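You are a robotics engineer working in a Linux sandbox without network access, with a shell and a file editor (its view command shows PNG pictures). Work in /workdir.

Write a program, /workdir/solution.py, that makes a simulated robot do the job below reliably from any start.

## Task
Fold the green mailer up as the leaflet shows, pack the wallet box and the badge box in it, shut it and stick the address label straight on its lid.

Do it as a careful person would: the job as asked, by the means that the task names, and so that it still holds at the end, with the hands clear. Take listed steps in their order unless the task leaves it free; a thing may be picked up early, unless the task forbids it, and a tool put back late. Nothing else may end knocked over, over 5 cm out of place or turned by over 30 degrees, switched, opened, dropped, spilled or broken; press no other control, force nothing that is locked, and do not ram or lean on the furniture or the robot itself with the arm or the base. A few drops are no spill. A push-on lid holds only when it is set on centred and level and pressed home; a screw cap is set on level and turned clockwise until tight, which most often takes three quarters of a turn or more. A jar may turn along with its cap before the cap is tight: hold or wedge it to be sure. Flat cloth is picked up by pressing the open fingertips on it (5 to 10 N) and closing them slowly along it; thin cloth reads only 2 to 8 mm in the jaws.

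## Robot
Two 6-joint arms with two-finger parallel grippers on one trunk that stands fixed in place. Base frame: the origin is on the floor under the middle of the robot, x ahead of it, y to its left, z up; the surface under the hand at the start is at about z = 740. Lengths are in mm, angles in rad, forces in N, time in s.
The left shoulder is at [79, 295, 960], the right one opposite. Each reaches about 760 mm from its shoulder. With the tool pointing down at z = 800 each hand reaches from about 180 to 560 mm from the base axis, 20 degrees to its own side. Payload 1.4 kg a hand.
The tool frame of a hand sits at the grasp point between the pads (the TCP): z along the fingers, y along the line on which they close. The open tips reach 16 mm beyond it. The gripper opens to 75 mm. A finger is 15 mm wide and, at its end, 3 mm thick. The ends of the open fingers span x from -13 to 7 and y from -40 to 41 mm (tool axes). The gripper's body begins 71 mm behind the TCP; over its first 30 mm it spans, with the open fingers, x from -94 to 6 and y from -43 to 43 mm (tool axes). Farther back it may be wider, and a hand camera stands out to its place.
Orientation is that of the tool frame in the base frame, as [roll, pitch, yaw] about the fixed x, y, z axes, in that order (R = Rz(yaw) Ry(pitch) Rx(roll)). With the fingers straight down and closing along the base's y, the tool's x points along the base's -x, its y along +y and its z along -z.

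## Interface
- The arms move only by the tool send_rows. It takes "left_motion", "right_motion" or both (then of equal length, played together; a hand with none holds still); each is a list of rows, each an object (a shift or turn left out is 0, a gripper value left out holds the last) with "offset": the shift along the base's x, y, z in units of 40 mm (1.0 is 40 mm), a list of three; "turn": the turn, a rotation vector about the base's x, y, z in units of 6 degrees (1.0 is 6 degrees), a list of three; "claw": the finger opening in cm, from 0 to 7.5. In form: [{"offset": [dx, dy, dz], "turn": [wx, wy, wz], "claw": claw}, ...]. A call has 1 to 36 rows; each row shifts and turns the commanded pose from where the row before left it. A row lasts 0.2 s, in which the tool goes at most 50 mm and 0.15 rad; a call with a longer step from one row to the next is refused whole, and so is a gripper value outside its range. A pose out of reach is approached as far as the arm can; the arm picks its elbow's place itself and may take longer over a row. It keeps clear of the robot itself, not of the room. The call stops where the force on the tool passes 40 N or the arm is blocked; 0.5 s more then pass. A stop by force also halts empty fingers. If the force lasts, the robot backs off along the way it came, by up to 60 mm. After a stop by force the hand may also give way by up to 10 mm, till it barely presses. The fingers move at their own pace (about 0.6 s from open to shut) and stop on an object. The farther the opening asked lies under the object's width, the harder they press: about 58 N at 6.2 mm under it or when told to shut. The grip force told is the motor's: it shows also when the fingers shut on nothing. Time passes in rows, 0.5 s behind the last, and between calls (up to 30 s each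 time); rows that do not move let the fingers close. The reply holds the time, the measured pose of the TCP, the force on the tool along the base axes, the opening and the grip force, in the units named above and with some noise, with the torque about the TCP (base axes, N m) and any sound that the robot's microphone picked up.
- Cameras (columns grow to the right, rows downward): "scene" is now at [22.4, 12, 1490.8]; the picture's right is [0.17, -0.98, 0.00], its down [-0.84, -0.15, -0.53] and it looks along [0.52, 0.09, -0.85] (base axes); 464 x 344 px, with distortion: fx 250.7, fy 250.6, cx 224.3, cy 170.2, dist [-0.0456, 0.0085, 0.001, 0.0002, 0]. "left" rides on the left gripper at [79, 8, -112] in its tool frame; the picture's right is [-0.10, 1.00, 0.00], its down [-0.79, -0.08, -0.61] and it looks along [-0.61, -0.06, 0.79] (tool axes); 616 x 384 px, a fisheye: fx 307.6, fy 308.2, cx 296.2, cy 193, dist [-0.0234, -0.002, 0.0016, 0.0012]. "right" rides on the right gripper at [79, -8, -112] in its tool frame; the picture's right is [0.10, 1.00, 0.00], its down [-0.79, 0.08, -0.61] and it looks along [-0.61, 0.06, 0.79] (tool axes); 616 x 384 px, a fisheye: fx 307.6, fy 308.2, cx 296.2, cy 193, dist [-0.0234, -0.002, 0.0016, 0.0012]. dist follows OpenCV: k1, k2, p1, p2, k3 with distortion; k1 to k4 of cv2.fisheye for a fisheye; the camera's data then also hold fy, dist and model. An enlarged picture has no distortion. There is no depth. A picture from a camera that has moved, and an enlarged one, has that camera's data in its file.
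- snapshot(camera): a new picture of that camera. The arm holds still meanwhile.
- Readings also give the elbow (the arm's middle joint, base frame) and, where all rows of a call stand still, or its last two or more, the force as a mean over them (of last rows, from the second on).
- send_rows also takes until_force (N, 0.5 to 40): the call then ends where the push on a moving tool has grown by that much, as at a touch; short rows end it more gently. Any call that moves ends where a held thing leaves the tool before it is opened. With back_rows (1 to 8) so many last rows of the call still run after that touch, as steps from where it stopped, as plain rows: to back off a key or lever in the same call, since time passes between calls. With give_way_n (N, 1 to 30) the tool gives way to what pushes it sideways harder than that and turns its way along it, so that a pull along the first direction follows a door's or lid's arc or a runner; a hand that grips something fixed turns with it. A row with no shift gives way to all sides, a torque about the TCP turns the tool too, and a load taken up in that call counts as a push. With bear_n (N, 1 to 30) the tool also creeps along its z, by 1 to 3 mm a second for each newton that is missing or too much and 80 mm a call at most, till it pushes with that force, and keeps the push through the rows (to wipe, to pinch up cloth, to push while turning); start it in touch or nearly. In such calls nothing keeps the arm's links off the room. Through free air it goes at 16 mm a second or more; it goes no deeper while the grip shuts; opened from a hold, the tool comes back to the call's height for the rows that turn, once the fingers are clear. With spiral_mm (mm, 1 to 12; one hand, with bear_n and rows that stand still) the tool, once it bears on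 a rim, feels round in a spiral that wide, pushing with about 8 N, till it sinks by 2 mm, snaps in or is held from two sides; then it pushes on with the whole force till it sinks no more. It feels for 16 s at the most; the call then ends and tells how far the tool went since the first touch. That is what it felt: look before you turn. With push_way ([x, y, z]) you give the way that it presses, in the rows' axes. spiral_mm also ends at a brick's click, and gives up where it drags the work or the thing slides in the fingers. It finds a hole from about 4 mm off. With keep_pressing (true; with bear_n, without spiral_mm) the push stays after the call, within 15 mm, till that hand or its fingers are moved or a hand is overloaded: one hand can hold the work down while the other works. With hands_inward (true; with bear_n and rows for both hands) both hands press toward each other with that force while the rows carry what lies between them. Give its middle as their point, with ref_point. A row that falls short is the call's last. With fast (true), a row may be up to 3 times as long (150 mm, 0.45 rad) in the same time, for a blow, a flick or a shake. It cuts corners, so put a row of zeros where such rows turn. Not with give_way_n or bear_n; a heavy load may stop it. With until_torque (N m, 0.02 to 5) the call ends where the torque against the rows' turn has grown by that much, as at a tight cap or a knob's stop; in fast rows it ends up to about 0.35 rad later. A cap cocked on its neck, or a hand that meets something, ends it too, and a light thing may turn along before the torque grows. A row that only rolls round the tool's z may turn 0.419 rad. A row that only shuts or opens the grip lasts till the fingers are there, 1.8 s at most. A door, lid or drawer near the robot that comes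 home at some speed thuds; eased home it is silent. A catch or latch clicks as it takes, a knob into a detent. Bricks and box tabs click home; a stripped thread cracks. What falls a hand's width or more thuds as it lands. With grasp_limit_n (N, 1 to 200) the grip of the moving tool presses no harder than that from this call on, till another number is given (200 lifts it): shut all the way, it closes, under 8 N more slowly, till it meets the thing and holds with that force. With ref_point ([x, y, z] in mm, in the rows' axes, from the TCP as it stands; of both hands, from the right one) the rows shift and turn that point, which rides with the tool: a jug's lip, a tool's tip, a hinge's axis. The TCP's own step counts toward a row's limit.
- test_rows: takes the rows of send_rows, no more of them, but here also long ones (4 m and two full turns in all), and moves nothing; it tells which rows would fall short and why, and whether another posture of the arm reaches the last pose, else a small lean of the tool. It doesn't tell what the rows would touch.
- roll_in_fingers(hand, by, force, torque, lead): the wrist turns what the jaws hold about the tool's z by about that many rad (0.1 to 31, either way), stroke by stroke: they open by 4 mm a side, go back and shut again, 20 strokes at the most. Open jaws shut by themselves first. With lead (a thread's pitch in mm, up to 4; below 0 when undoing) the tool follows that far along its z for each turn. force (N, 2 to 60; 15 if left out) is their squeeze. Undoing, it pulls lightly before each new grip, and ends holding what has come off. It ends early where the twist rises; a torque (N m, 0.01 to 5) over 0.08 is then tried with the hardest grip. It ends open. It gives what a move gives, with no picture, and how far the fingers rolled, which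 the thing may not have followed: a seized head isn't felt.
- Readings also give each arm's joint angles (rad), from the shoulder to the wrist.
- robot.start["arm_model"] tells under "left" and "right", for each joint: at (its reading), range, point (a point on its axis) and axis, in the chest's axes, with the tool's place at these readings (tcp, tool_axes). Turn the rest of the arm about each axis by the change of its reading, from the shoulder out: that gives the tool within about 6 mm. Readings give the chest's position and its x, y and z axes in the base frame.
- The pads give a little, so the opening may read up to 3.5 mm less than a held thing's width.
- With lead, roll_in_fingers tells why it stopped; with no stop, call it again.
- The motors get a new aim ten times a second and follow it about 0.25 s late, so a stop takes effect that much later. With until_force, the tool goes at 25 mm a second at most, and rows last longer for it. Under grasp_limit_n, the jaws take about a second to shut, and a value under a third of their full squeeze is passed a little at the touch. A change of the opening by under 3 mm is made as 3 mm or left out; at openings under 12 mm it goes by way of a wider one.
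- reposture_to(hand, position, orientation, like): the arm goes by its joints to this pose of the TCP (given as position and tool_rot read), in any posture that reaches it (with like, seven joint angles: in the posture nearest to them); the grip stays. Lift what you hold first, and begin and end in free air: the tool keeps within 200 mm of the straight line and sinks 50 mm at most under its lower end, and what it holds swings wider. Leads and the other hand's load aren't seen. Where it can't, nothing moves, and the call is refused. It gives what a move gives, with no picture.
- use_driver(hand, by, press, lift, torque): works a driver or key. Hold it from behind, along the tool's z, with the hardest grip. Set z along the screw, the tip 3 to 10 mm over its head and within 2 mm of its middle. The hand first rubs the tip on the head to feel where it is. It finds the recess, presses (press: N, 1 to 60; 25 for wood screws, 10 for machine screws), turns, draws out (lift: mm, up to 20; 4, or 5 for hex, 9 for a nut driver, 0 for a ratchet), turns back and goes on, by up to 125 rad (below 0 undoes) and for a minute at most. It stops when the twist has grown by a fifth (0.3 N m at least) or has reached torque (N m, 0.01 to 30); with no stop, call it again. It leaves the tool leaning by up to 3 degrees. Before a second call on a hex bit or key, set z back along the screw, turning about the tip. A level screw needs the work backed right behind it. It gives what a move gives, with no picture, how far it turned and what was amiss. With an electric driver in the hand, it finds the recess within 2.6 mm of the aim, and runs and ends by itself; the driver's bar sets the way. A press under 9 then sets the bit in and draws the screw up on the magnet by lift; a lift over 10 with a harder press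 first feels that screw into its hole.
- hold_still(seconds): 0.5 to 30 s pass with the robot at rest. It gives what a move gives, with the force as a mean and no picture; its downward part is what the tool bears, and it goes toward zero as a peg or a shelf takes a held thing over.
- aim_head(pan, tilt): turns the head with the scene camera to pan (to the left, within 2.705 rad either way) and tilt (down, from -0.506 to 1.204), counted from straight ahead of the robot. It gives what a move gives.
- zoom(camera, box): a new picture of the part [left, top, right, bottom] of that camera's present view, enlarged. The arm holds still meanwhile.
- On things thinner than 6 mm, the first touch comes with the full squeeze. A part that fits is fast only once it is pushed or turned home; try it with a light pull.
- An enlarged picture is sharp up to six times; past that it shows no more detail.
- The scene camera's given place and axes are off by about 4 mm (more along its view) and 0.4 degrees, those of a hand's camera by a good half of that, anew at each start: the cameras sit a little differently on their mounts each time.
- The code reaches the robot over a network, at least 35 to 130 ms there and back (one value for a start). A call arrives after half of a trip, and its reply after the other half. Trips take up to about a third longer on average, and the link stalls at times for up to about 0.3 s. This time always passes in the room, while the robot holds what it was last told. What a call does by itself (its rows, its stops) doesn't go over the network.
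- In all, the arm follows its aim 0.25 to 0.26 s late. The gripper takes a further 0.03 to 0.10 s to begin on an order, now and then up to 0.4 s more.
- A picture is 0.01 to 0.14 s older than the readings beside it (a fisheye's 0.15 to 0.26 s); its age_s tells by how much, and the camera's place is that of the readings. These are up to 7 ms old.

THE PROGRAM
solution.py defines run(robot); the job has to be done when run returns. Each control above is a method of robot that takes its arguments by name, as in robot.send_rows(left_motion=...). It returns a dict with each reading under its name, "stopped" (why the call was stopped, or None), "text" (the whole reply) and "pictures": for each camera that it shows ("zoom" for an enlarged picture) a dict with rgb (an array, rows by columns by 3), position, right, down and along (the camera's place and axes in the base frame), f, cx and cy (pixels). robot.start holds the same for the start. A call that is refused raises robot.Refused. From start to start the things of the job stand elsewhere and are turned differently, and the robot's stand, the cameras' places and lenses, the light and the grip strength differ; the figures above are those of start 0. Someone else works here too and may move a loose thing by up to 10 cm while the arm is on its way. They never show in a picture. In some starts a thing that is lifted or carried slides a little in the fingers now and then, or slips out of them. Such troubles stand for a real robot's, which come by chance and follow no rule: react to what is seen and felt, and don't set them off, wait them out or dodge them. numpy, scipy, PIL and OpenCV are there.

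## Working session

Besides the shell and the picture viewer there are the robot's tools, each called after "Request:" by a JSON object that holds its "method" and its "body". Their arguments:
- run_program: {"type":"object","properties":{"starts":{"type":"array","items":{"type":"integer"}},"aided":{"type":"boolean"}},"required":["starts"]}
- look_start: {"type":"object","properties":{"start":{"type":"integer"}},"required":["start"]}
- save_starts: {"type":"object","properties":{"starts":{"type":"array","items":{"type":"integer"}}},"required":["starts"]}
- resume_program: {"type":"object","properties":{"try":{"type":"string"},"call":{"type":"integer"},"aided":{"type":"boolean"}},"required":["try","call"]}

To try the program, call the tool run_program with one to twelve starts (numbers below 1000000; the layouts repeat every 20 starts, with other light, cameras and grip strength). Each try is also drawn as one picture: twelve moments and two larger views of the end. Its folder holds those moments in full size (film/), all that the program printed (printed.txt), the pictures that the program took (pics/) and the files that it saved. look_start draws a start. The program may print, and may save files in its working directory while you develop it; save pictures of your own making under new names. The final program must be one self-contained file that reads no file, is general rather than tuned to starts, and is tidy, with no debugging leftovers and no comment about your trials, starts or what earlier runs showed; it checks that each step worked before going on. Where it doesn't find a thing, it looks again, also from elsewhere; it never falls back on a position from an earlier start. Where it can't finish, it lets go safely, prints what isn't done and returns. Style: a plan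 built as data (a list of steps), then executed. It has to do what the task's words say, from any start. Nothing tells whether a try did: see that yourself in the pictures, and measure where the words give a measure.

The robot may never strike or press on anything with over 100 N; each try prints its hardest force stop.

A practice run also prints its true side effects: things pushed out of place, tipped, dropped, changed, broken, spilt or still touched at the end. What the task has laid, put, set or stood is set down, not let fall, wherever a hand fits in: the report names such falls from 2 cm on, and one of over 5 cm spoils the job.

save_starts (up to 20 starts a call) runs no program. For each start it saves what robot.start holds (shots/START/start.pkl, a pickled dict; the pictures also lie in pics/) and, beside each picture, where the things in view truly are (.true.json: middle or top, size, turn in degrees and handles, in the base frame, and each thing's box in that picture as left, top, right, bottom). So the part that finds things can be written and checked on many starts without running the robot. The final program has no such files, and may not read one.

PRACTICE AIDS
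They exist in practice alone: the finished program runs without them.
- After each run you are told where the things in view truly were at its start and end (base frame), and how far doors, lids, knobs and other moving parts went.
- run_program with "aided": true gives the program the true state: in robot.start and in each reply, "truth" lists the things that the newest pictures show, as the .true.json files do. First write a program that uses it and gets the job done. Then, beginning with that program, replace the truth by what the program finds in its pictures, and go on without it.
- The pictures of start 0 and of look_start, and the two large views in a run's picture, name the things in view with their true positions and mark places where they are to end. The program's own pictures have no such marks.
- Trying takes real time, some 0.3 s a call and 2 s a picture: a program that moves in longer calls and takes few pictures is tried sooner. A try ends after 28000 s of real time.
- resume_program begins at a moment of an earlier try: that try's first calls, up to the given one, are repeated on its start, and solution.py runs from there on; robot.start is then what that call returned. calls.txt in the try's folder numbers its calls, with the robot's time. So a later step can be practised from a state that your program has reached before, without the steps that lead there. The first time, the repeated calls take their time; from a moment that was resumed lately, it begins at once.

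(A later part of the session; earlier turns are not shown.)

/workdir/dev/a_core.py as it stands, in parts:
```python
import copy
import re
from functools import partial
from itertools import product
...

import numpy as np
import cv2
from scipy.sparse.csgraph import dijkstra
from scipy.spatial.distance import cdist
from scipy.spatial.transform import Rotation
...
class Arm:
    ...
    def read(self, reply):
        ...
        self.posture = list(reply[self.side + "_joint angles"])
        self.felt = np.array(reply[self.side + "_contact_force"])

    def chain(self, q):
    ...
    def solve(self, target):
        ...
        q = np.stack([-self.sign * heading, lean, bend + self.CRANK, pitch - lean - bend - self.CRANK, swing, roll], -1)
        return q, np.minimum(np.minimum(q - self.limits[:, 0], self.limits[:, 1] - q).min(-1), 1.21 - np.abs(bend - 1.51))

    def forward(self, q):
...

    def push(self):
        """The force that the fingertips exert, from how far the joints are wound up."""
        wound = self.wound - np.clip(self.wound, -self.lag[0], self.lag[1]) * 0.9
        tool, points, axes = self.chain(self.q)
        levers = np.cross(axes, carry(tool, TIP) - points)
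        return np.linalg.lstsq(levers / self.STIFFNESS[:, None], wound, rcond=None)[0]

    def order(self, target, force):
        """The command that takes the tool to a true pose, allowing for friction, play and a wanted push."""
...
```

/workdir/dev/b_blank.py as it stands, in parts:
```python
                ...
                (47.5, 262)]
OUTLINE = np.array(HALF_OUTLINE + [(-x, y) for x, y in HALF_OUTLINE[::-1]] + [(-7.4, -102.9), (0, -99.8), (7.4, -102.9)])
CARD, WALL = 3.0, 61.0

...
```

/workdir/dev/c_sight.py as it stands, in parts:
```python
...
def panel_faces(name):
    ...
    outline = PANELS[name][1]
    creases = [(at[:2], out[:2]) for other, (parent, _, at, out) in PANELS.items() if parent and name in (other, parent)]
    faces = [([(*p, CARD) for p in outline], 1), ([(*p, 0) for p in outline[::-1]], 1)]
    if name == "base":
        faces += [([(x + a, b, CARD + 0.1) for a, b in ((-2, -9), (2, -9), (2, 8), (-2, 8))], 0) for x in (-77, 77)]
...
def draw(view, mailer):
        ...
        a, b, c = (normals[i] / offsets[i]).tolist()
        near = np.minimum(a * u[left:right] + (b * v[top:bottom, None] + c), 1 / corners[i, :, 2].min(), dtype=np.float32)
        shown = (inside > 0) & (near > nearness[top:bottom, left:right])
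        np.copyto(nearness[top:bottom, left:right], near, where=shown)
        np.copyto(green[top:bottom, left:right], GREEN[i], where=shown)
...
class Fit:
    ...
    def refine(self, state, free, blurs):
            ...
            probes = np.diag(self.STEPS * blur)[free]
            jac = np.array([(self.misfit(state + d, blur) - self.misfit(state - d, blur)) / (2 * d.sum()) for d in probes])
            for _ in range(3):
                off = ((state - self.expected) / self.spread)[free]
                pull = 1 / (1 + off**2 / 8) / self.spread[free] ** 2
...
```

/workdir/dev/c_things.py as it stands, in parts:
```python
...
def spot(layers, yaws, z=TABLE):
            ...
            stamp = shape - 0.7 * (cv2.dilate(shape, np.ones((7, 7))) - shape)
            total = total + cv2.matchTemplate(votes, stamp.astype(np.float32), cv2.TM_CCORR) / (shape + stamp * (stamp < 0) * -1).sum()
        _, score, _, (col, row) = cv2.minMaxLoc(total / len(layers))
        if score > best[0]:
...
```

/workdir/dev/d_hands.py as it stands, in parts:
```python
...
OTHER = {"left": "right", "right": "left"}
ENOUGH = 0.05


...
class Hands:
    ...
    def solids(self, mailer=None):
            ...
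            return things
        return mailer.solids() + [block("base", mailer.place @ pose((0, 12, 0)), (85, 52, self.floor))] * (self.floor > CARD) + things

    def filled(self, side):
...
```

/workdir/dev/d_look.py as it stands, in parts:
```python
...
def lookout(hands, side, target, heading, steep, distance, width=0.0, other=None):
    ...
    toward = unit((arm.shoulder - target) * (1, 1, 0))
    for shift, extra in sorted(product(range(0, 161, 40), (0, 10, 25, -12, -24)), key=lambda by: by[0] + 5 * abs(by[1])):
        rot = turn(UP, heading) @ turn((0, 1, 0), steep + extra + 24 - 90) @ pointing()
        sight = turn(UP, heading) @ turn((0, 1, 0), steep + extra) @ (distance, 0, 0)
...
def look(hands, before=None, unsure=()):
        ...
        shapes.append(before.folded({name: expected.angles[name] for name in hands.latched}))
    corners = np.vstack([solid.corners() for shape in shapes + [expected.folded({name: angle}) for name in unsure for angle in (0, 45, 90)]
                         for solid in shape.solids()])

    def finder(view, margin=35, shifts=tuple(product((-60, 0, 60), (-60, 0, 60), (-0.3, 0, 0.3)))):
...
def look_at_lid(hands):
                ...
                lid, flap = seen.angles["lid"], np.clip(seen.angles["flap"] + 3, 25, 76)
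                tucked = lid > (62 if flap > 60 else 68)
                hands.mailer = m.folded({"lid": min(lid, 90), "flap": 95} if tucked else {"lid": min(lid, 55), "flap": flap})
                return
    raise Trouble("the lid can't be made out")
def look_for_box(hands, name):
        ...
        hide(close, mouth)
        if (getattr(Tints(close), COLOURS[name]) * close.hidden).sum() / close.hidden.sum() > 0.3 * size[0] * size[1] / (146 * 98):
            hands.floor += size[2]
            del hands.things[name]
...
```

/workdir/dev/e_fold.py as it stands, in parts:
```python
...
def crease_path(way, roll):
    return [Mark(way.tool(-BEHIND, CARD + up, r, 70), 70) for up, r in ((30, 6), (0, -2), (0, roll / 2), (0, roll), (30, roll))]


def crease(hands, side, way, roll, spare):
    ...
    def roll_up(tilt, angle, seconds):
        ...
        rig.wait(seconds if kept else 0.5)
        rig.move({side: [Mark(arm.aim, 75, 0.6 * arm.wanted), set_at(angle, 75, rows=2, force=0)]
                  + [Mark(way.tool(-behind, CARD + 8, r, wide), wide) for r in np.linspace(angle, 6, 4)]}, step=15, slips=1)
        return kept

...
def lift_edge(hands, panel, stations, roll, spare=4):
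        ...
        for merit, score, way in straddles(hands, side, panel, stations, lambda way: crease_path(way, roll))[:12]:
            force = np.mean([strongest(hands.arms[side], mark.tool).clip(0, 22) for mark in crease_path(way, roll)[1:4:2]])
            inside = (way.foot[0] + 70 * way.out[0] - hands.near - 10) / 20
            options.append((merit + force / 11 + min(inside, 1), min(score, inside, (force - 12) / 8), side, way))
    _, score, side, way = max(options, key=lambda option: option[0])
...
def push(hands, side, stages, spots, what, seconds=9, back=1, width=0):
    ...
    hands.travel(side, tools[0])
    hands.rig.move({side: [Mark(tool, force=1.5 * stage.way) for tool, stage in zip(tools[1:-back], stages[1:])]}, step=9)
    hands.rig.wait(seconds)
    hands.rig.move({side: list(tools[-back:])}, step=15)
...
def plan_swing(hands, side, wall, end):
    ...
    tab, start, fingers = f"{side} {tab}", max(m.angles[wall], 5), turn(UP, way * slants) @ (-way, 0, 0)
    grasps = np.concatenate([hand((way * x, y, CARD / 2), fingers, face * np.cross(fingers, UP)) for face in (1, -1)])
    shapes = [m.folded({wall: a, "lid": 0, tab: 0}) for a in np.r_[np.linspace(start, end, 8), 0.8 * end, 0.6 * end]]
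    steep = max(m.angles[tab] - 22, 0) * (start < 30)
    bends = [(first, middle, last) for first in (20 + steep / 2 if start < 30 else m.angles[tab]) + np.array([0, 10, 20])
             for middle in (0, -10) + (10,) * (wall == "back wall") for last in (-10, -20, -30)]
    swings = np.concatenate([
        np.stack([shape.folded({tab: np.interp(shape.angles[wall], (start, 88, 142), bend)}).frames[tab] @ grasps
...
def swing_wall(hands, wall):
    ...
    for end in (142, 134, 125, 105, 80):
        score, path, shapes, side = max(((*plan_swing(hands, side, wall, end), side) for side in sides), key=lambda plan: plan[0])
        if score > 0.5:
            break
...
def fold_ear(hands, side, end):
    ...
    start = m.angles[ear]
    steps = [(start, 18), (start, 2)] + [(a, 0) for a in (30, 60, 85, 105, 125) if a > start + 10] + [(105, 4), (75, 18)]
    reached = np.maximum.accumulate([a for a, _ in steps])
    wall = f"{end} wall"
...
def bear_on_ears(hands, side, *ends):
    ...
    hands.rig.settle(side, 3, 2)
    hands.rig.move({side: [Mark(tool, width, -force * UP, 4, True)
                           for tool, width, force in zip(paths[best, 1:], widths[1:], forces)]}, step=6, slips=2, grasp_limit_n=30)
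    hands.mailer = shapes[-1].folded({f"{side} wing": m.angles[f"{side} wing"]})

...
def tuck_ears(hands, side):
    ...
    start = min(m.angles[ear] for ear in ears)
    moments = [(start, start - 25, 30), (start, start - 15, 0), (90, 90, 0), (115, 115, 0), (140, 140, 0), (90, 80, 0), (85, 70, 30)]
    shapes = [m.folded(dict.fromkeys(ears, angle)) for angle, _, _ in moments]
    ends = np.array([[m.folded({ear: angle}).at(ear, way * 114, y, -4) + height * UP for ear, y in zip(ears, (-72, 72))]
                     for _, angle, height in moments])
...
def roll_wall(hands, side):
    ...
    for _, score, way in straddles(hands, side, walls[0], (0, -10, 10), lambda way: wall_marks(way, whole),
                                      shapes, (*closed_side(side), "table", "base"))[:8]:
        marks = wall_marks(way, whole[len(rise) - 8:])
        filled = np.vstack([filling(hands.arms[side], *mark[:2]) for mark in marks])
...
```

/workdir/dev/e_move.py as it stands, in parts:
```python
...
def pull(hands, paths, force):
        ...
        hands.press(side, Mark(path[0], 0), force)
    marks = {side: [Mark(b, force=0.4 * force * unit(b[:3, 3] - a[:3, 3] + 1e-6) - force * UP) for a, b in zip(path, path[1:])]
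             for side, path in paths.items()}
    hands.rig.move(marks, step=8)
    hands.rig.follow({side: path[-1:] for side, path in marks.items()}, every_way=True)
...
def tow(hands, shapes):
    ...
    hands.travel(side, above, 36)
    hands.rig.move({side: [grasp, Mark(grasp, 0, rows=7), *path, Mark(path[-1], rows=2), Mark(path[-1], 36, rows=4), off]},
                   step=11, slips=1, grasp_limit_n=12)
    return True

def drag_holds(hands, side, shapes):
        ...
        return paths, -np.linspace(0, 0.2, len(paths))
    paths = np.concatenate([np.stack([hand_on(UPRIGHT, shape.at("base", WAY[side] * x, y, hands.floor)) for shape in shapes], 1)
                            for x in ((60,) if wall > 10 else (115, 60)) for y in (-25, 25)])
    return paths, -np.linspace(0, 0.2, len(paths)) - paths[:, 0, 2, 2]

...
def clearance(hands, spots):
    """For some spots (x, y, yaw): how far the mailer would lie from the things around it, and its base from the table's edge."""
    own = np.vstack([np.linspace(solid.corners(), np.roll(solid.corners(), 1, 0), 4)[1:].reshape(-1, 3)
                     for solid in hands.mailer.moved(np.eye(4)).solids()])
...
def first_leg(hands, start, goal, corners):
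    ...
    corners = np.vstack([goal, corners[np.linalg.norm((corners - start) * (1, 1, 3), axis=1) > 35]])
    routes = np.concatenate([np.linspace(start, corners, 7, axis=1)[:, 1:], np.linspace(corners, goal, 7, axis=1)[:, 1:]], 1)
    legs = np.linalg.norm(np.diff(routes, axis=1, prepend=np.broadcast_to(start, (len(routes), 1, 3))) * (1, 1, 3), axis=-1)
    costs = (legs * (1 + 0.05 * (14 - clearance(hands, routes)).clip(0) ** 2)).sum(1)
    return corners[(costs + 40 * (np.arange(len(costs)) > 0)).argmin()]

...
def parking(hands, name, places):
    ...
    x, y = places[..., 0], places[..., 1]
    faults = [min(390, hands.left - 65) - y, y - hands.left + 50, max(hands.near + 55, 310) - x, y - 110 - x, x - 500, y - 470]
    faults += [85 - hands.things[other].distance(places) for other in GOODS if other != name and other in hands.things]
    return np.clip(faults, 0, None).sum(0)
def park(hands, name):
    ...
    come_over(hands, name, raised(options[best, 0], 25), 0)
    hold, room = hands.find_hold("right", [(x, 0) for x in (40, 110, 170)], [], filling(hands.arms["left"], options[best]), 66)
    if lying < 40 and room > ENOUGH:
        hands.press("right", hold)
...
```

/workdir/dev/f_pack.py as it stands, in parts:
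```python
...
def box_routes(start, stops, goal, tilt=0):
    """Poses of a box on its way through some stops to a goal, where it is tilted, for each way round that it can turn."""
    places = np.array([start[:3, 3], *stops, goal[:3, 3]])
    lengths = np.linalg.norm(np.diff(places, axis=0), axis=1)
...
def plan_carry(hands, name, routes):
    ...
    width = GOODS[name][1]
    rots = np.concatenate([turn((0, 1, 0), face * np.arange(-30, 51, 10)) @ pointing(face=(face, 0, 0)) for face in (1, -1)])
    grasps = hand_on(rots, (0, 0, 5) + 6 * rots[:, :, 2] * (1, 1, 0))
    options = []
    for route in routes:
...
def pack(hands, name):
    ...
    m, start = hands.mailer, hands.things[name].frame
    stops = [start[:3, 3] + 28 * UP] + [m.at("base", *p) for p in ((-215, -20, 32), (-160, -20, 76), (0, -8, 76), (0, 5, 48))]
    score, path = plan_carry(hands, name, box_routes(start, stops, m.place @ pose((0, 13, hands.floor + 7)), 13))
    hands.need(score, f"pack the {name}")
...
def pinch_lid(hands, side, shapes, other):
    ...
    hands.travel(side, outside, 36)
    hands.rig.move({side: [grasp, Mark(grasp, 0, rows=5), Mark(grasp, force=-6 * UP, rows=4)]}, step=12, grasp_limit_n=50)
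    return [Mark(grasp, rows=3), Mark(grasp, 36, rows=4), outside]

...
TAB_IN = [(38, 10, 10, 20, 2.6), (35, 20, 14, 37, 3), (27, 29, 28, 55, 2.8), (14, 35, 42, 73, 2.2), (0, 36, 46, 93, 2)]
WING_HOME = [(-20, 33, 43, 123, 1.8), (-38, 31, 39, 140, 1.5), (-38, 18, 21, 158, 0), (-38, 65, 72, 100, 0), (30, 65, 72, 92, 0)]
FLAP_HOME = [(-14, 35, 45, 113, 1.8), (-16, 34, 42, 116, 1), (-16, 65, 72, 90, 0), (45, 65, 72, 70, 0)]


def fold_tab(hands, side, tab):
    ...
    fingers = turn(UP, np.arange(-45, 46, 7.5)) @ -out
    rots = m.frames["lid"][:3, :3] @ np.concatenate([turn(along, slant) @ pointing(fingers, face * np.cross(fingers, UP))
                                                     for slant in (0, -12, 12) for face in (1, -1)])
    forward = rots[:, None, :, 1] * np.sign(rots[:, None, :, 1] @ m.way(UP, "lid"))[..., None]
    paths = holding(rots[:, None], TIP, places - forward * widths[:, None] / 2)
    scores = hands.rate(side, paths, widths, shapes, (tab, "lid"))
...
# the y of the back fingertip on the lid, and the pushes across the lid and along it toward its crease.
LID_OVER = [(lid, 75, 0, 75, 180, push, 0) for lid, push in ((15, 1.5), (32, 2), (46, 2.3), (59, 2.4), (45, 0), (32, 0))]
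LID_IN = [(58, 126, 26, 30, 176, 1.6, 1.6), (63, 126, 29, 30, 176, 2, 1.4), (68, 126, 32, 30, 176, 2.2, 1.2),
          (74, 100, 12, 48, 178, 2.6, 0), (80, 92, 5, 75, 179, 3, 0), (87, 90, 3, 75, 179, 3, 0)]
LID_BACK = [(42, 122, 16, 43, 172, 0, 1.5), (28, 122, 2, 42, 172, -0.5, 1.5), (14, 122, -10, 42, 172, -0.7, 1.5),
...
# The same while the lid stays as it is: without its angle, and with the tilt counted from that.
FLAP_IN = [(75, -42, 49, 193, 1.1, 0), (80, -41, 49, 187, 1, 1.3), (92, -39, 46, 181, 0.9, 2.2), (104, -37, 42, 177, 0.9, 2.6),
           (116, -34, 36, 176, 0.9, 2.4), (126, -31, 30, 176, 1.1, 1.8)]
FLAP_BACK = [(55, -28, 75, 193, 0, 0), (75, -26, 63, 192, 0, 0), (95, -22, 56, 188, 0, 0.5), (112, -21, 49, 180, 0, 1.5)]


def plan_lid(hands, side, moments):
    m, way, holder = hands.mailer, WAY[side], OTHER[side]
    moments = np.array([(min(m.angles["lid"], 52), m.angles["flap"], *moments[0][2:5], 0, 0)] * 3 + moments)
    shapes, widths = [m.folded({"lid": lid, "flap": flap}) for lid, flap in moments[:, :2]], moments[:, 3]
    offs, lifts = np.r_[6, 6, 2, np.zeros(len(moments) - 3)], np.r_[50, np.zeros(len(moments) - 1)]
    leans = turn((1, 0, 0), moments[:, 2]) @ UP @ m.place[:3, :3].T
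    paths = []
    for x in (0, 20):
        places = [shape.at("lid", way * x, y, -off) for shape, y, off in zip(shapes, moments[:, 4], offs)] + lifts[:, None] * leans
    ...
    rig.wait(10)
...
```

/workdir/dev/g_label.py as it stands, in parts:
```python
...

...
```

```bash
cd /workdir && python3 - <<'E'
import sys; sys.path.insert(0,'/workdir/tools')
from ed import edit
edit('a_core.py',
('''    return cv2.Rodrigues(np.ascontiguousarray(rot))[0].ravel() if np.trace(rot) < 2.9 else \\
        np.array([rot[2, 1] - rot[1, 2], rot[0, 2] - rot[2, 0], rot[1, 0] - rot[0, 1]]) \\
        * (0.5 + (3 - np.trace(rot)) / 12)
''','''    if np.trace(rot) < 2.9:
        return cv2.Rodrigues(np.ascontiguousarray(rot))[0].ravel()
    skew = np.array([rot[2, 1] - rot[1, 2], rot[0, 2] - rot[2, 0], rot[1, 0] - rot[0, 1]])
    return skew * (0.5 + (3 - np.trace(rot)) / 12)
'''),
('''        self.felt = np.array(reply[self.side + "_contact_force"])
''',''),
('''        return q, np.minimum(np.minimum(q - self.limits[:, 0], self.limits[:, 1] - q).min(-1), 1.21 - np.abs(bend - 1.51))
''','''        room = np.minimum(q - self.limits[:, 0], self.limits[:, 1] - q).min(-1)
        return q, np.minimum(room, 1.21 - np.abs(bend - 1.51))
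'''),
('''    def push(self):
        """The force that the fingertips exert, from how far the joints are wound up."""
        wound = self.wound - np.clip(self.wound, -self.lag[0], self.lag[1]) * 0.9
        tool, points, axes = self.chain(self.q)
        levers = np.cross(axes, carry(tool, TIP) - points)
        return np.linalg.lstsq(levers / self.STIFFNESS[:, None], wound, rcond=None)[0]

''',''),
('''import numpy as np
import cv2
''','''import cv2
import numpy as np
'''),
('''import copy
import re
''','''"""Fold the green mailer, pack the wallet box and the badge box in it, shut it and label its lid.

make_plan lists the steps, and execute works them off: it looks after each try, and repeats what isn't done.
Lengths are in mm and forces in N. A pose is a 4 x 4 matrix in the base frame, unless another frame is named."""

import copy
import re
'''))
edit('b_blank.py',
('''OUTLINE = np.array(HALF_OUTLINE + [(-x, y) for x, y in HALF_OUTLINE[::-1]] + [(-7.4, -102.9), (0, -99.8), (7.4, -102.9)])
''','''NOTCH = [(-7.4, -102.9), (0, -99.8), (7.4, -102.9)]
OUTLINE = np.array(HALF_OUTLINE + [(-x, y) for x, y in HALF_OUTLINE[::-1]] + NOTCH)
'''))
edit('c_sight.py',
('''    creases = [(at[:2], out[:2]) for other, (parent, _, at, out) in PANELS.items() if parent and name in (other, parent)]
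''','''    creases = [(at[:2], out[:2]) for other, (parent, _, at, out) in PANELS.items()
               if parent and name in (other, parent)]
'''),
('''        near = np.minimum(a * u[left:right] + (b * v[top:bottom, None] + c), 1 / corners[i, :, 2].min(), dtype=np.float32)
''','''        near = np.minimum(a * u[left:right] + (b * v[top:bottom, None] + c), 1 / corners[i, :, 2].min(),
                          dtype=np.float32)
'''),
('''            jac = np.array([(self.misfit(state + d, blur) - self.misfit(state - d, blur)) / (2 * d.sum()) for d in probes])
''','''            jac = np.array([(self.misfit(state + d, blur) - self.misfit(state - d, blur)) / (2 * d.sum())
                            for d in probes])
'''))
edit('c_things.py',
('''            total = total + cv2.matchTemplate(votes, stamp.astype(np.float32), cv2.TM_CCORR) / (shape + stamp * (stamp < 0) * -1).sum()
''','''            total = total + cv2.matchTemplate(votes, stamp.astype(np.float32), cv2.TM_CCORR) / np.abs(stamp).sum()
'''))
edit('d_hands.py',
('''ENOUGH = 0.05
''','''# The least ease with which a hand is sent anywhere.
ENOUGH = 0.05
'''),
('''        return mailer.solids() + [block("base", mailer.place @ pose((0, 12, 0)), (85, 52, self.floor))] * (self.floor > CARD) + things
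''','''        packed = block("base", mailer.place @ pose((0, 12, 0)), (85, 52, self.floor))
        return mailer.solids() + [packed] * (self.floor > CARD) + things
'''))
edit('d_look.py',
('''    for shift, extra in sorted(product(range(0, 161, 40), (0, 10, 25, -12, -24)), key=lambda by: by[0] + 5 * abs(by[1])):
''','''    changes = product(range(0, 161, 40), (0, 10, 25, -12, -24))
    for shift, extra in sorted(changes, key=lambda by: by[0] + 5 * abs(by[1])):
'''),
('''    corners = np.vstack([solid.corners() for shape in shapes + [expected.folded({name: angle}) for name in unsure for angle in (0, 45, 90)]
                         for solid in shape.solids()])
''','''    possible = shapes + [expected.folded({name: angle}) for name in unsure for angle in (0, 45, 90)]
    corners = np.vstack([solid.corners() for shape in possible for solid in shape.solids()])
'''),
('''                tucked = lid > (62 if flap > 60 else 68)
                hands.mailer = m.folded({"lid": min(lid, 90), "flap": 95} if tucked else {"lid": min(lid, 55), "flap": flap})
''','''                tucked, ajar = {"lid": min(lid, 90), "flap": 95}, {"lid": min(lid, 55), "flap": flap}
                hands.mailer = m.folded(tucked if lid > (62 if flap > 60 else 68) else ajar)
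'''),
('''        if (getattr(Tints(close), COLOURS[name]) * close.hidden).sum() / close.hidden.sum() > 0.3 * size[0] * size[1] / (146 * 98):
''','''        share = (getattr(Tints(close), COLOURS[name]) * close.hidden).sum() / close.hidden.sum()
        if share > 0.3 * size[0] * size[1] / (146 * 98):
'''))
edit('e_fold.py',
('''    return [Mark(way.tool(-BEHIND, CARD + up, r, 70), 70) for up, r in ((30, 6), (0, -2), (0, roll / 2), (0, roll), (30, roll))]
''','''    return [Mark(way.tool(-BEHIND, CARD + up, r, 70), 70)
            for up, r in ((30, 6), (0, -2), (0, roll / 2), (0, roll), (30, roll))]
'''),
('''        rig.move({side: [Mark(arm.aim, 75, 0.6 * arm.wanted), set_at(angle, 75, rows=2, force=0)]
                  + [Mark(way.tool(-behind, CARD + 8, r, wide), wide) for r in np.linspace(angle, 6, 4)]}, step=15, slips=1)
''','''        release = [Mark(arm.aim, 75, 0.6 * arm.wanted), set_at(angle, 75, rows=2, force=0)]
        back = [Mark(way.tool(-behind, CARD + 8, r, wide), wide) for r in np.linspace(angle, 6, 4)]
        rig.move({side: release + back}, step=15, slips=1)
'''),
('''            force = np.mean([strongest(hands.arms[side], mark.tool).clip(0, 22) for mark in crease_path(way, roll)[1:4:2]])
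''','''            force = np.mean([strongest(hands.arms[side], mark.tool).clip(0, 22)
                             for mark in crease_path(way, roll)[1:4:2]])
'''),
('''    hands.rig.move({side: [Mark(tool, force=1.5 * stage.way) for tool, stage in zip(tools[1:-back], stages[1:])]}, step=9)
''','''    marks = [Mark(tool, force=1.5 * stage.way) for tool, stage in zip(tools[1:-back], stages[1:])]
    hands.rig.move({side: marks}, step=9)
'''),
('''    grasps = np.concatenate([hand((way * x, y, CARD / 2), fingers, face * np.cross(fingers, UP)) for face in (1, -1)])
''','''    grasps = np.concatenate([hand((way * x, y, CARD / 2), fingers, face * np.cross(fingers, UP)) for face in (1, -1)])
'''),
('''    bends = [(first, middle, last) for first in (20 + steep / 2 if start < 30 else m.angles[tab]) + np.array([0, 10, 20])
             for middle in (0, -10) + (10,) * (wall == "back wall") for last in (-10, -20, -30)]
''','''    firsts = (20 + steep / 2 if start < 30 else m.angles[tab]) + np.array([0, 10, 20])
    bends = product(firsts, (0, -10, 10) if wall == "back wall" else (0, -10), (-10, -20, -30))
'''),
('''        score, path, shapes, side = max(((*plan_swing(hands, side, wall, end), side) for side in sides), key=lambda plan: plan[0])
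''','''        plans = [(*plan_swing(hands, side, wall, end), side) for side in sides]
        score, path, shapes, side = max(plans, key=lambda plan: plan[0])
'''),
('''    steps = [(start, 18), (start, 2)] + [(a, 0) for a in (30, 60, 85, 105, 125) if a > start + 10] + [(105, 4), (75, 18)]
''','''    onward = [(a, 0) for a in (30, 60, 85, 105, 125) if a > start + 10]
    steps = [(start, 18), (start, 2), *onward, (105, 4), (75, 18)]
'''),
('''    hands.rig.move({side: [Mark(tool, width, -force * UP, 4, True)
                           for tool, width, force in zip(paths[best, 1:], widths[1:], forces)]}, step=6, slips=2, grasp_limit_n=30)
''','''    marks = [Mark(tool, width, -force * UP, 4, True) for tool, width, force in zip(paths[best, 1:], widths[1:], forces)]
    hands.rig.move({side: marks}, step=6, slips=2, grasp_limit_n=30)
'''),
('''    moments = [(start, start - 25, 30), (start, start - 15, 0), (90, 90, 0), (115, 115, 0), (140, 140, 0), (90, 80, 0), (85, 70, 30)]
''','''    moments = [(start, start - 25, 30), (start, start - 15, 0), (90, 90, 0), (115, 115, 0), (140, 140, 0), (90, 80, 0),
               (85, 70, 30)]
'''),
('''                                      shapes, (*closed_side(side), "table", "base"))[:8]:
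''','''                                   shapes, (*closed_side(side), "table", "base"))[:8]:
'''))
edit('e_move.py',
('''    marks = {side: [Mark(b, force=0.4 * force * unit(b[:3, 3] - a[:3, 3] + 1e-6) - force * UP) for a, b in zip(path, path[1:])]
             for side, path in paths.items()}
''','''    marks = {side: [Mark(b, force=0.4 * force * unit(b[:3, 3] - a[:3, 3] + 1e-6) - force * UP)
                    for a, b in zip(path, path[1:])] for side, path in paths.items()}
'''),
('''    hands.rig.move({side: [grasp, Mark(grasp, 0, rows=7), *path, Mark(path[-1], rows=2), Mark(path[-1], 36, rows=4), off]},
                   step=11, slips=1, grasp_limit_n=12)
''','''    marks = [grasp, Mark(grasp, 0, rows=7), *path, Mark(path[-1], rows=2), Mark(path[-1], 36, rows=4), off]
    hands.rig.move({side: marks}, step=11, slips=1, grasp_limit_n=12)
'''),
('''    paths = np.concatenate([np.stack([hand_on(UPRIGHT, shape.at("base", WAY[side] * x, y, hands.floor)) for shape in shapes], 1)
                            for x in ((60,) if wall > 10 else (115, 60)) for y in (-25, 25)])
''','''    spots = [(WAY[side] * x, y, hands.floor) for x in ((60,) if wall > 10 else (115, 60)) for y in (-25, 25)]
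    paths = np.concatenate([np.stack([hand_on(UPRIGHT, shape.at("base", *spot)) for shape in shapes], 1)
                            for spot in spots])
'''),
('''    """For some spots (x, y, yaw): how far the mailer would lie from the things around it, and its base from the table's edge."""
''','''    """At some spots (x, y, yaw): how far the mailer would lie from other things, and its base from the table's edge."""
'''),
('''    routes = np.concatenate([np.linspace(start, corners, 7, axis=1)[:, 1:], np.linspace(corners, goal, 7, axis=1)[:, 1:]], 1)
    legs = np.linalg.norm(np.diff(routes, axis=1, prepend=np.broadcast_to(start, (len(routes), 1, 3))) * (1, 1, 3), axis=-1)
    costs = (legs * (1 + 0.05 * (14 - clearance(hands, routes)).clip(0) ** 2)).sum(1)
''','''    routes = np.concatenate([np.linspace(start, corners, 7, axis=1), np.linspace(corners, goal, 7, axis=1)[:, 1:]], 1)
    legs = np.linalg.norm(np.diff(routes, axis=1) * (1, 1, 3), axis=-1)
    costs = (legs * (1 + 0.05 * (14 - clearance(hands, routes[:, 1:])).clip(0) ** 2)).sum(1)
'''),
('''    faults = [min(390, hands.left - 65) - y, y - hands.left + 50, max(hands.near + 55, 310) - x, y - 110 - x, x - 500, y - 470]
''','''    faults = [min(390, hands.left - 65) - y, y - hands.left + 50, y - 470,
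              max(hands.near + 55, 310) - x, y - 110 - x, x - 500]
'''),
('''    hold, room = hands.find_hold("right", [(x, 0) for x in (40, 110, 170)], [], filling(hands.arms["left"], options[best]), 66)
''','''    filled = filling(hands.arms["left"], options[best])
    hold, room = hands.find_hold("right", [(x, 0) for x in (40, 110, 170)], [], filled, 66)
'''))
edit('f_pack.py',
('''    """Poses of a box on its way through some stops to a goal, where it is tilted, for each way round that it can turn."""
''','''    """Poses of a box on its way through some stops to a goal, where it is tilted, for either way that it can turn."""
'''),
('''    rots = np.concatenate([turn((0, 1, 0), face * np.arange(-30, 51, 10)) @ pointing(face=(face, 0, 0)) for face in (1, -1)])
''','''    rots = np.concatenate([turn((0, 1, 0), face * np.arange(-30, 51, 10)) @ pointing(face=(face, 0, 0))
                           for face in (1, -1)])
'''),
('''    stops = [start[:3, 3] + 28 * UP] + [m.at("base", *p) for p in ((-215, -20, 32), (-160, -20, 76), (0, -8, 76), (0, 5, 48))]
''','''    stops = [start[:3, 3] + 28 * UP, *carry(m.place, [(-215, -20, 32), (-160, -20, 76), (0, -8, 76), (0, 5, 48)])]
'''),
('''    hands.rig.move({side: [grasp, Mark(grasp, 0, rows=5), Mark(grasp, force=-6 * UP, rows=4)]}, step=12, grasp_limit_n=50)
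''','''    marks = [grasp, Mark(grasp, 0, rows=5), Mark(grasp, force=-6 * UP, rows=4)]
    hands.rig.move({side: marks}, step=12, grasp_limit_n=50)
'''),
('''WING_HOME = [(-20, 33, 43, 123, 1.8), (-38, 31, 39, 140, 1.5), (-38, 18, 21, 158, 0), (-38, 65, 72, 100, 0), (30, 65, 72, 92, 0)]
''','''WING_HOME = [(-20, 33, 43, 123, 1.8), (-38, 31, 39, 140, 1.5), (-38, 18, 21, 158, 0), (-38, 65, 72, 100, 0),
             (30, 65, 72, 92, 0)]
'''),
('''    rots = m.frames["lid"][:3, :3] @ np.concatenate([turn(along, slant) @ pointing(fingers, face * np.cross(fingers, UP))
                                                     for slant in (0, -12, 12) for face in (1, -1)])
''','''    rots = m.frames["lid"][:3, :3] @ np.concatenate([
        turn(along, slant) @ pointing(fingers, face * np.cross(fingers, UP))
        for slant in (0, -12, 12) for face in (1, -1)])
'''),
('''LID_OVER = [(lid, 75, 0, 75, 180, push, 0) for lid, push in ((15, 1.5), (32, 2), (46, 2.3), (59, 2.4), (45, 0), (32, 0))]
''','''LID_OVER = [(lid, 75, 0, 75, 180, push, 0)
            for lid, push in ((15, 1.5), (32, 2), (46, 2.3), (59, 2.4), (45, 0), (32, 0))]
'''),
('''FLAP_IN = [(75, -42, 49, 193, 1.1, 0), (80, -41, 49, 187, 1, 1.3), (92, -39, 46, 181, 0.9, 2.2), (104, -37, 42, 177, 0.9, 2.6),
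           (116, -34, 36, 176, 0.9, 2.4), (126, -31, 30, 176, 1.1, 1.8)]
FLAP_BACK = [(55, -28, 75, 193, 0, 0), (75, -26, 63, 192, 0, 0), (95, -22, 56, 188, 0, 0.5), (112, -21, 49, 180, 0, 1.5)]
''','''FLAP_IN = [(75, -42, 49, 193, 1.1, 0), (80, -41, 49, 187, 1, 1.3), (92, -39, 46, 181, 0.9, 2.2),
           (104, -37, 42, 177, 0.9, 2.6), (116, -34, 36, 176, 0.9, 2.4), (126, -31, 30, 176, 1.1, 1.8)]
FLAP_BACK = [(55, -28, 75, 193, 0, 0), (75, -26, 63, 192, 0, 0), (95, -22, 56, 188, 0, 0.5),
             (112, -21, 49, 180, 0, 1.5)]
'''),
('''def plan_lid(hands, side, moments):
''','''def plan_lid(hands, side, moments):
    """The ease of a hand's best way through some moments at the lid, the other hand's hold for it, and the marks."""
'''),
('''        places = [shape.at("lid", way * x, y, -off) for shape, y, off in zip(shapes, moments[:, 4], offs)] + lifts[:, None] * leans
        for lean in range(0, 51, 10):
            for face in (1, -1):
                rots = m.place[:3, :3] @ turn((1, 0, 0), moments[:, 2]) @ turn((0, 1, 0), way * lean) @ pointing(face=(face, 0, 0))
                back = rots[:, :, 1] * np.sign(rots[:, :, 1] @ m.way((0, 1, 0)))[:, None]
                paths.append(holding(rots, TIP, places - back * widths[:, None] / 2 - 5.5 * np.sin(np.radians(lean)) * rots[:, :, 2]))
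    paths, holds, options = np.array(paths), side_holds(m, holder), []
    rooms = hands.rate(holder, np.stack([raised(holds, 25), holds, holds, holds], 1), 50, [m, *shapes[2::len(shapes) // 3][:3]],
                       (*closed_side(holder), f"{holder} wing", "lid"))
''','''        places = [shape.at("lid", way * x, y, -off) for shape, y, off in zip(shapes, moments[:, 4], offs)]
        places = places + lifts[:, None] * (tilted @ UP)
        for lean, face in product(range(0, 51, 10), (1, -1)):
            rots = tilted @ turn((0, 1, 0), way * lean) @ pointing(face=(face, 0, 0))
            back = rots[:, :, 1] * np.sign(rots[:, :, 1] @ m.way((0, 1, 0)))[:, None]
            corner = 5.5 * np.sin(np.radians(lean)) * rots[:, :, 2]
            paths.append(holding(rots, TIP, places - back * widths[:, None] / 2 - corner))
    paths, holds, options = np.array(paths), side_holds(m, holder), []
    rooms = hands.rate(holder, np.stack([raised(holds, 25), holds, holds, holds], 1), 50,
                       [m, *shapes[2::len(shapes) // 3][:3]], (*closed_side(holder), f"{holder} wing", "lid"))
'''),
('''    leans = turn((1, 0, 0), moments[:, 2]) @ UP @ m.place[:3, :3].T
    paths = []
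''','''    tilted, paths = m.place[:3, :3] @ turn((1, 0, 0), moments[:, 2]), []
'''),
('''    rig.follow({side: [mark._replace(rows=3) for mark in marks[:-1]]}, every_way=True, most=3, slips=2, grasp_limit_n=14)
''','''    rig.follow({side: [mark._replace(rows=3) for mark in marks[:-1]]},
               every_way=True, most=3, slips=2, grasp_limit_n=14)
'''),
('''    rig.follow({side: [mark._replace(rows=2) for mark in marks[1:-3]]}, every_way=True, most=3, slips=2, grasp_limit_n=14)
''','''    rig.follow({side: [mark._replace(rows=2) for mark in marks[1:-3]]},
               every_way=True, most=3, slips=2, grasp_limit_n=14)
'''),
('''    paths = np.stack([hand_on(rots, place) for place in (m.at("lid", 0, 185, 0) + 20 * UP, shut.at("lid", 0, 185, 0))], 1)
    merits = {side: np.minimum(hands.rate(side, paths, 0, [m, shut], ("lid", "flap")), 1) - 2 * rots[:, 2, 2] for side in SIDES}
''','''    paths = np.stack([hand_on(rots, m.at("lid", 0, 185, 0) + 20 * UP), hand_on(rots, shut.at("lid", 0, 185, 0))], 1)
    merits = {side: np.minimum(hands.rate(side, paths, 0, [m, shut], ("lid", "flap")), 1) - 2 * rots[:, 2, 2]
              for side in SIDES}
'''))
edit('g_label.py',
('''        """The label's edge as it slopes down from the jaws at a height: along the fingers, and flat where it has come down."""
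''','''        """The label's edge as it slopes down from the jaws at a height, and lies flat where it has come down."""
'''),
('''        points, slope = np.array([(x, y, 0) for x in (-30, 30) for y in np.linspace(-42.5, 42.5, 5)]), np.radians(slope)
''','''        points, slope = np.array(list(product((-30, 30), np.linspace(-42.5, 42.5, 5), [0]))), np.radians(slope)
'''),
('''        steps = [(-under, 40, width), (-under, 0, width), (-2, 0, width), (0, 0, 0), (15, -4, 0), (35, -9, 0), (70, -19, 0)]
''','''        steps = [(-under, 40, width), (-under, 0, width), (-2, 0, width), (0, 0, 0),
                 (15, -4, 0), (35, -9, 0), (70, -19, 0)]
'''),
('''            laying = best_pitch(hands, hands.mailer.place @ ON_LID, list(map(pinch.laying, lays)), 0, ("lid", "flap", "front wall"))
''','''            laying = best_pitch(hands, hands.mailer.place @ ON_LID, list(map(pinch.laying, lays)), 0,
                                ("lid", "flap", "front wall"))
'''),
('''    rig.move({"right": [under, touch, Mark(shut, 0, rows=8, gradual=True), Mark(shut, rows=3)]}, step=6, grasp_limit_n=25)
''','''    marks = [under, touch, Mark(shut, 0, rows=8, gradual=True), Mark(shut, rows=3)]
    rig.move({"right": marks}, step=6, grasp_limit_n=25)
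'''),
('''    """Lower the label till it nearly lies on the lid, and put it straight there. Gives the frame for the hand's poses."""
''','''    """Lower the label till it nearly lies on the lid, and put it straight. Gives the frame for the hand's poses."""
'''),
('''    for count, (height, slope, twist) in enumerate([(hovering(pitch), pitch + 5, -0.6)] + [(LOW, 0.8 * pitch, 1)] * 4):
''','''    for count, (height, slope, twist) in enumerate([(hovering(pitch), pitch + 5, -0.6)] + [(LOW, 0.8 * pitch, 1)] * 4):
'''),
('''        seen, share = match(close, Tints(without_arms(hands, close)).votes("white"), pinch.outline(slope, height), meant)
''','''        votes = Tints(without_arms(hands, close)).votes("white")
        seen, share = match(close, votes, pinch.outline(slope, height), meant)
'''),
('''    hold, room = hands.find_hold("left", [ON_LID[:2, 3] + (0, 17)], [], filling(hands.arms["right"], path[-4:]) + (0, 0, 0, 6), 30)
''','''    filled = filling(hands.arms["right"], path[-4:]) + (0, 0, 0, 6)
    hold, room = hands.find_hold("left", [ON_LID[:2, 3] + (0, 17)], [], filled, 30)
'''),
('''    hands.rig.move({"right": [mark for tool in tools for mark in (
        raised(tool, 8), Mark(tool, force=-1.5 * UP, rows=4), Mark(tool, force=-7 * UP, rows=2), Mark(tool, force=-7 * UP),
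        Mark(raised(tool, 8), rows=2))]}, step=20)
''','''    dabs = [(raised(tool, 8), Mark(tool, force=-1.5 * UP, rows=4), Mark(tool, force=-7 * UP, rows=2),
             Mark(tool, force=-7 * UP), Mark(raised(tool, 8), rows=2)) for tool in tools]
    hands.rig.move({"right": [mark for dab in dabs for mark in dab]}, step=20)
'''))
edit('h_plan.py',
('''    return lambda hands, tries: any(hands.mailer.angles[name] >= angle - relent * tries for name, angle in least.items())
''','''    return lambda hands, tries: any(hands.mailer.angles[name] >= angle - relent * tries
                                    for name, angle in least.items())
'''),
('''        [Step(f"fold the {ear} in", (fold_ear, *ear.split()[:2]), folded({ear: 72}, 3), (ear,), (395, 10, -90)) for ear in ears]]
''','''        [Step(f"fold the {ear} in", (fold_ear, *ear.split()[:2]), folded({ear: 72}, 3), (ear,), (395, 10, -90))
         for ear in ears]]
'''),
('''            *(Step(f"tip the {end} wall upright", (tip_wall, end), folded({f"{end} wall": least}, 4), (f"{end} wall",), middle)
              for end, least in (("back", 75), ("front", 80)) if side == "left"),
''','''            *(Step(f"tip the {end} wall upright", (tip_wall, end),
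                   folded({f"{end} wall": least}, 4), (f"{end} wall",), middle)
              for end, least in (("back", 75), ("front", 80)) if side == "left"),
'''),
('''    plan += [[Step(f"pack the {name}", (pack, name), packed(name), place=(385, 10, -90), see=(partial(look_for_box, name=name),))] for name in GOODS]
''','''    plan += [[Step(f"pack the {name}", (pack, name), packed(name), (), (385, 10, -90),
                   (partial(look_for_box, name=name),))] for name in GOODS]
'''),
('''    return plan + [[*tabs, bend, refold, tuck, press], [lay, smooth, bend, refold, tuck, press._replace(done=folded({"lid": 86}))]]
''','''    return plan + [[*tabs, bend, refold, tuck, press],
                   [lay, smooth, bend, refold, tuck, press._replace(done=folded({"lid": 86}))]]
'''),
('''    """Something to do: the act with its arguments, and how to see and to tell that it is done.

    done gets the hands and the number of tries made; without it, a step is done once its act has gone through."""
''','''    """Something to do: the act with its arguments, and how to see and to tell that it is done.

    done gets the hands and the number of tries made; without it, a step is done once its act has gone through.
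    creases are those that the act may change, place (x, y, yaw) is where the mailer lies best for it,
    and see lists the looks that follow it, besides that at the mailer."""
'''))
E
cat >> dev/dbg.py <<'E'
def _push(self):
    wound = self.wound - np.clip(self.wound, -self.lag[0], self.lag[1]) * 0.9
    tool, points, axes = self.chain(self.q)
    levers = np.cross(axes, carry(tool, TIP) - points)
    return np.linalg.lstsq(levers / self.STIFFNESS[:, None], wound, rcond=None)[0]
Arm.push = _push
E
for f in a_core b_blank c_model c_sight c_things d_hands d_look e_fold e_move f_pack g_label h_plan; do awk -v f=$f 'length>120{print f":"FNR": "length": "$0}' dev/$f.py; done; tools/b.sh e40.py; cat dev/e40.py; cat tools/mock.py | head -40
```

```text
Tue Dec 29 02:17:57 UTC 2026
def run(robot): go(robot)
# fuzz the whole plan against a fake robot: python3 tools/mock.py layout seed
import sys
_a=sys.argv[1:]; sys.argv=[0,'']
exec(open('/workdir/tools/dry2.py').read())
exec(open('/workdir/tools/full.py').read().split('def come_over')[0])
n,seed=int(_a[0]),int(_a[1]); P=float(_a[2]) if len(_a)>2 else 0.01; rng=np.random.default_rng(seed)
def stack():
    f=sys._getframe(); out={}
    while f: out.setdefault(f.f_code.co_name,f); f=f.f_back
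    return out
class Fake:
    class Refused(Exception): pass
    start=st
    def __init__(s):
        s.pose={k:pose(st[k+'_position'],Rotation.from_euler('xyz',st[k+'_tool_rot']).as_matrix()) for k in SIDES}; s.w={k:75. for k in SIDES}
    def reply(s,text='',stopped=None):
        r={'text':text,'stopped':stopped}
        for k in SIDES: r|={k+'_position':s.pose[k][:3,3].tolist(),k+'_tool_rot':Rotation.from_matrix(s.pose[k][:3,:3]).as_euler('xyz').tolist(),k+'_width':s.w[k],k+'_joint angles':[0]*7,k+'_contact_force':[0,0,0]}
        return r
    def send_rows(s,**k):
        json.dumps(k); S=stack(); ms={d:k[d+'_motion'] for d in SIDES if d+'_motion' in k}; N=len(next(iter(ms.values()))); assert 1<=N<=36 and all(len(m)==N for m in ms.values())
        ev=rng.choice(['','stop','short','slip'],p=[1-3*P,P,P,P]); last=int(rng.integers(1,N+1)) if ev else N; who=rng.choice(list(ms))
        for d,m in ms.items():
            for i,r in enumerate(m[:last]):
                step=np.r_[np.multiply(r['offset'],40),np.radians(np.multiply(r['turn'],6))]; assert np.linalg.norm(step[:3])<=50 and np.linalg.norm(step[3:])<=.15
                if ev=='short' and i==last-1 and d==who: lack=step/2; step=step/2
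                s.pose[d]=nudged(s.pose[d],step)
                if 'claw' in r:
                    assert 0<=r['claw']<=7.5+1e-9,r; s.w[d]=r['claw']*10
                    if 'crease' in S and 'way' in S['crease'].f_locals: s.w[d]=max(s.w[d],S['crease'].f_locals['way'].reach+1) if 'travel' not in S else s.w[d]
                    if 'carry_box' in S and 'travel' not in S: s.w[d]=max(s.w[d],S['carry_box'].f_locals['width'])
        if ev=='stop': return s.reply('',f'stopped in row {last} ({who} hand): force')
        if ev=='slip': return s.reply('',f'stopped in row {last} ({who} hand): the held thing left the tool')
        if ev=='short': return s.reply(f"{who} hand out of reach, approached as far as the arm can: row {last} (row {last}: the arm would meet the robot's body; short by {np.linalg.norm(lack[:3]):.1f} mm and {np.linalg.norm(lack[3:]):.3f} rad)")
        return s.reply('a click' if 'roll_wall' in S and S['roll_wall'].f_lineno and 'go' in S and len(S["go"].f_locals["path"] or ())>15 and rng.random()<.5 else '')
    def hold_still(s,seconds): return s.reply()
    def aim_head(s,**k): return s.reply()
    def reposture_to(s,**k): json.dumps(k); return s.reply()
l=LAY[n]; L,F=feeder(n)
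def find_blank(h):
```

```bash
cd /tmp && nproc && for a in "3 1 0.0" "8 2 0.005" "14 3 0.005"; do (timeout 550 python3 /workdir/tools/mock.py $a > "/tmp/mock_${a// /_}.txt" 2>&1 &) ; done; sleep 200; tail -n 4 /tmp/mock_3_1* /tmp/mock_8_2* /tmp/mock_14_3* | cut -c1-250
```

```text
2
==> /tmp/mock_3_1_0.0.txt <==
== 237 pack the wallet box t0 cpu114
== 244 pack the badge box t0 cpu114
== 251 fold the flap t0 cpu115
== 270 fold the left wing t0 cpu116

==> /tmp/mock_8_2_0.005.txt <==
  DRAG to [410.  10.] -90
Trying to close the left side: a move was stopped in row 13 (right hand): force.
== 223 crease the right inner wall t0 cpu133
== 240 close the right side t0 cpu134

==> /tmp/mock_14_3_0.005.txt <==
== 283 fold the right wing t0 cpu125
  DRAG to [395.  70.] -105
== 308 bend the lid down t0 cpu131
== 325 fold the flap again t0 cpu134
```

```bash
sleep 45; tail -n 5 /tmp/mock_3_1* /tmp/mock_8_2* /tmp/mock_14_3* | cut -c1-250; grep -c Traceback /tmp/mock_*; pgrep -f mock.py
```

```text
==> /tmp/mock_3_1_0.0.txt <==
  File "<string>", line 1304, in room_for
  File "<string>", line 2500, in lay_label
TypeError: aim_label() missing 1 required positional argument: 'hanging'

CRASH TypeError("aim_label() missing 1 required positional argument: 'hanging'")

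==> /tmp/mock_8_2_0.005.txt <==
  File "<string>", line 1304, in room_for
  File "<string>", line 2500, in lay_label
TypeError: aim_label() missing 1 required positional argument: 'hanging'

CRASH TypeError("aim_label() missing 1 required positional argument: 'hanging'")

==> /tmp/mock_14_3_0.005.txt <==
  File "<string>", line 1304, in room_for
  File "<string>", line 2500, in lay_label
TypeError: aim_label() missing 1 required positional argument: 'hanging'

CRASH TypeError("aim_label() missing 1 required positional argument: 'hanging'")
/tmp/mock_0_1_0.0.txt:0
/tmp/mock_12_4_0.01.txt:0
/tmp/mock_14_2_0.01.txt:0
/tmp/mock_14_3_0.005.txt:1
/tmp/mock_3_1_0.0.txt:1
/tmp/mock_5_3_0.02.txt:0
/tmp/mock_8_2_0.005.txt:1
```

```bash
cd /workdir && grep -n "hanging" tools/*.py | cut -c1-160; sed -i 's/def aim_label(\(.*\),hanging)/def aim_label(\1)/' tools/mock.py tools/full.py; ls runs/119_start705/*.pkl; python3 tools/ck.py 119_start705/579 '
print(Rehearsal(h,h.mailer.place).room_for(lay_label)); p=Pinch(30,1); print(p.outline(20,11).round(1)[:3]); h.stuck=ON_LID; print(Rehearsal(h,h.mailer.place).room_for(smooth_label), Rehearsal(h,h.mailer.place).room_for(press_lid))'
```

```text
tools/mock.py:47:def aim_label(h,hover,low,hanging): h.rig.move({'right':[hover,low]}); return np.eye(4)
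runs/119_start705/537.pkl
runs/119_start705/569.pkl
runs/119_start705/579.pkl
runs/119_start705/613.pkl
runs/119_start705/639x.pkl
0.8380685564138268
[[-29.8 -42.8   8.8]
 [-29.3 -22.5   2.5]
 [-29.   -1.7   0. ]]
1.2257667255181461 1.0
```

```bash
cd /workdir && sed -i '47s/.*/def aim_label(h,pinch,pitch): return h.mailer.place@ON_LID/' tools/mock.py && tools/b.sh e40.py && rm -rf dev_bak_ctx22 && cp -r dev dev_bak_ctx22
```

```text
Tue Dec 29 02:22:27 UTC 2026
```

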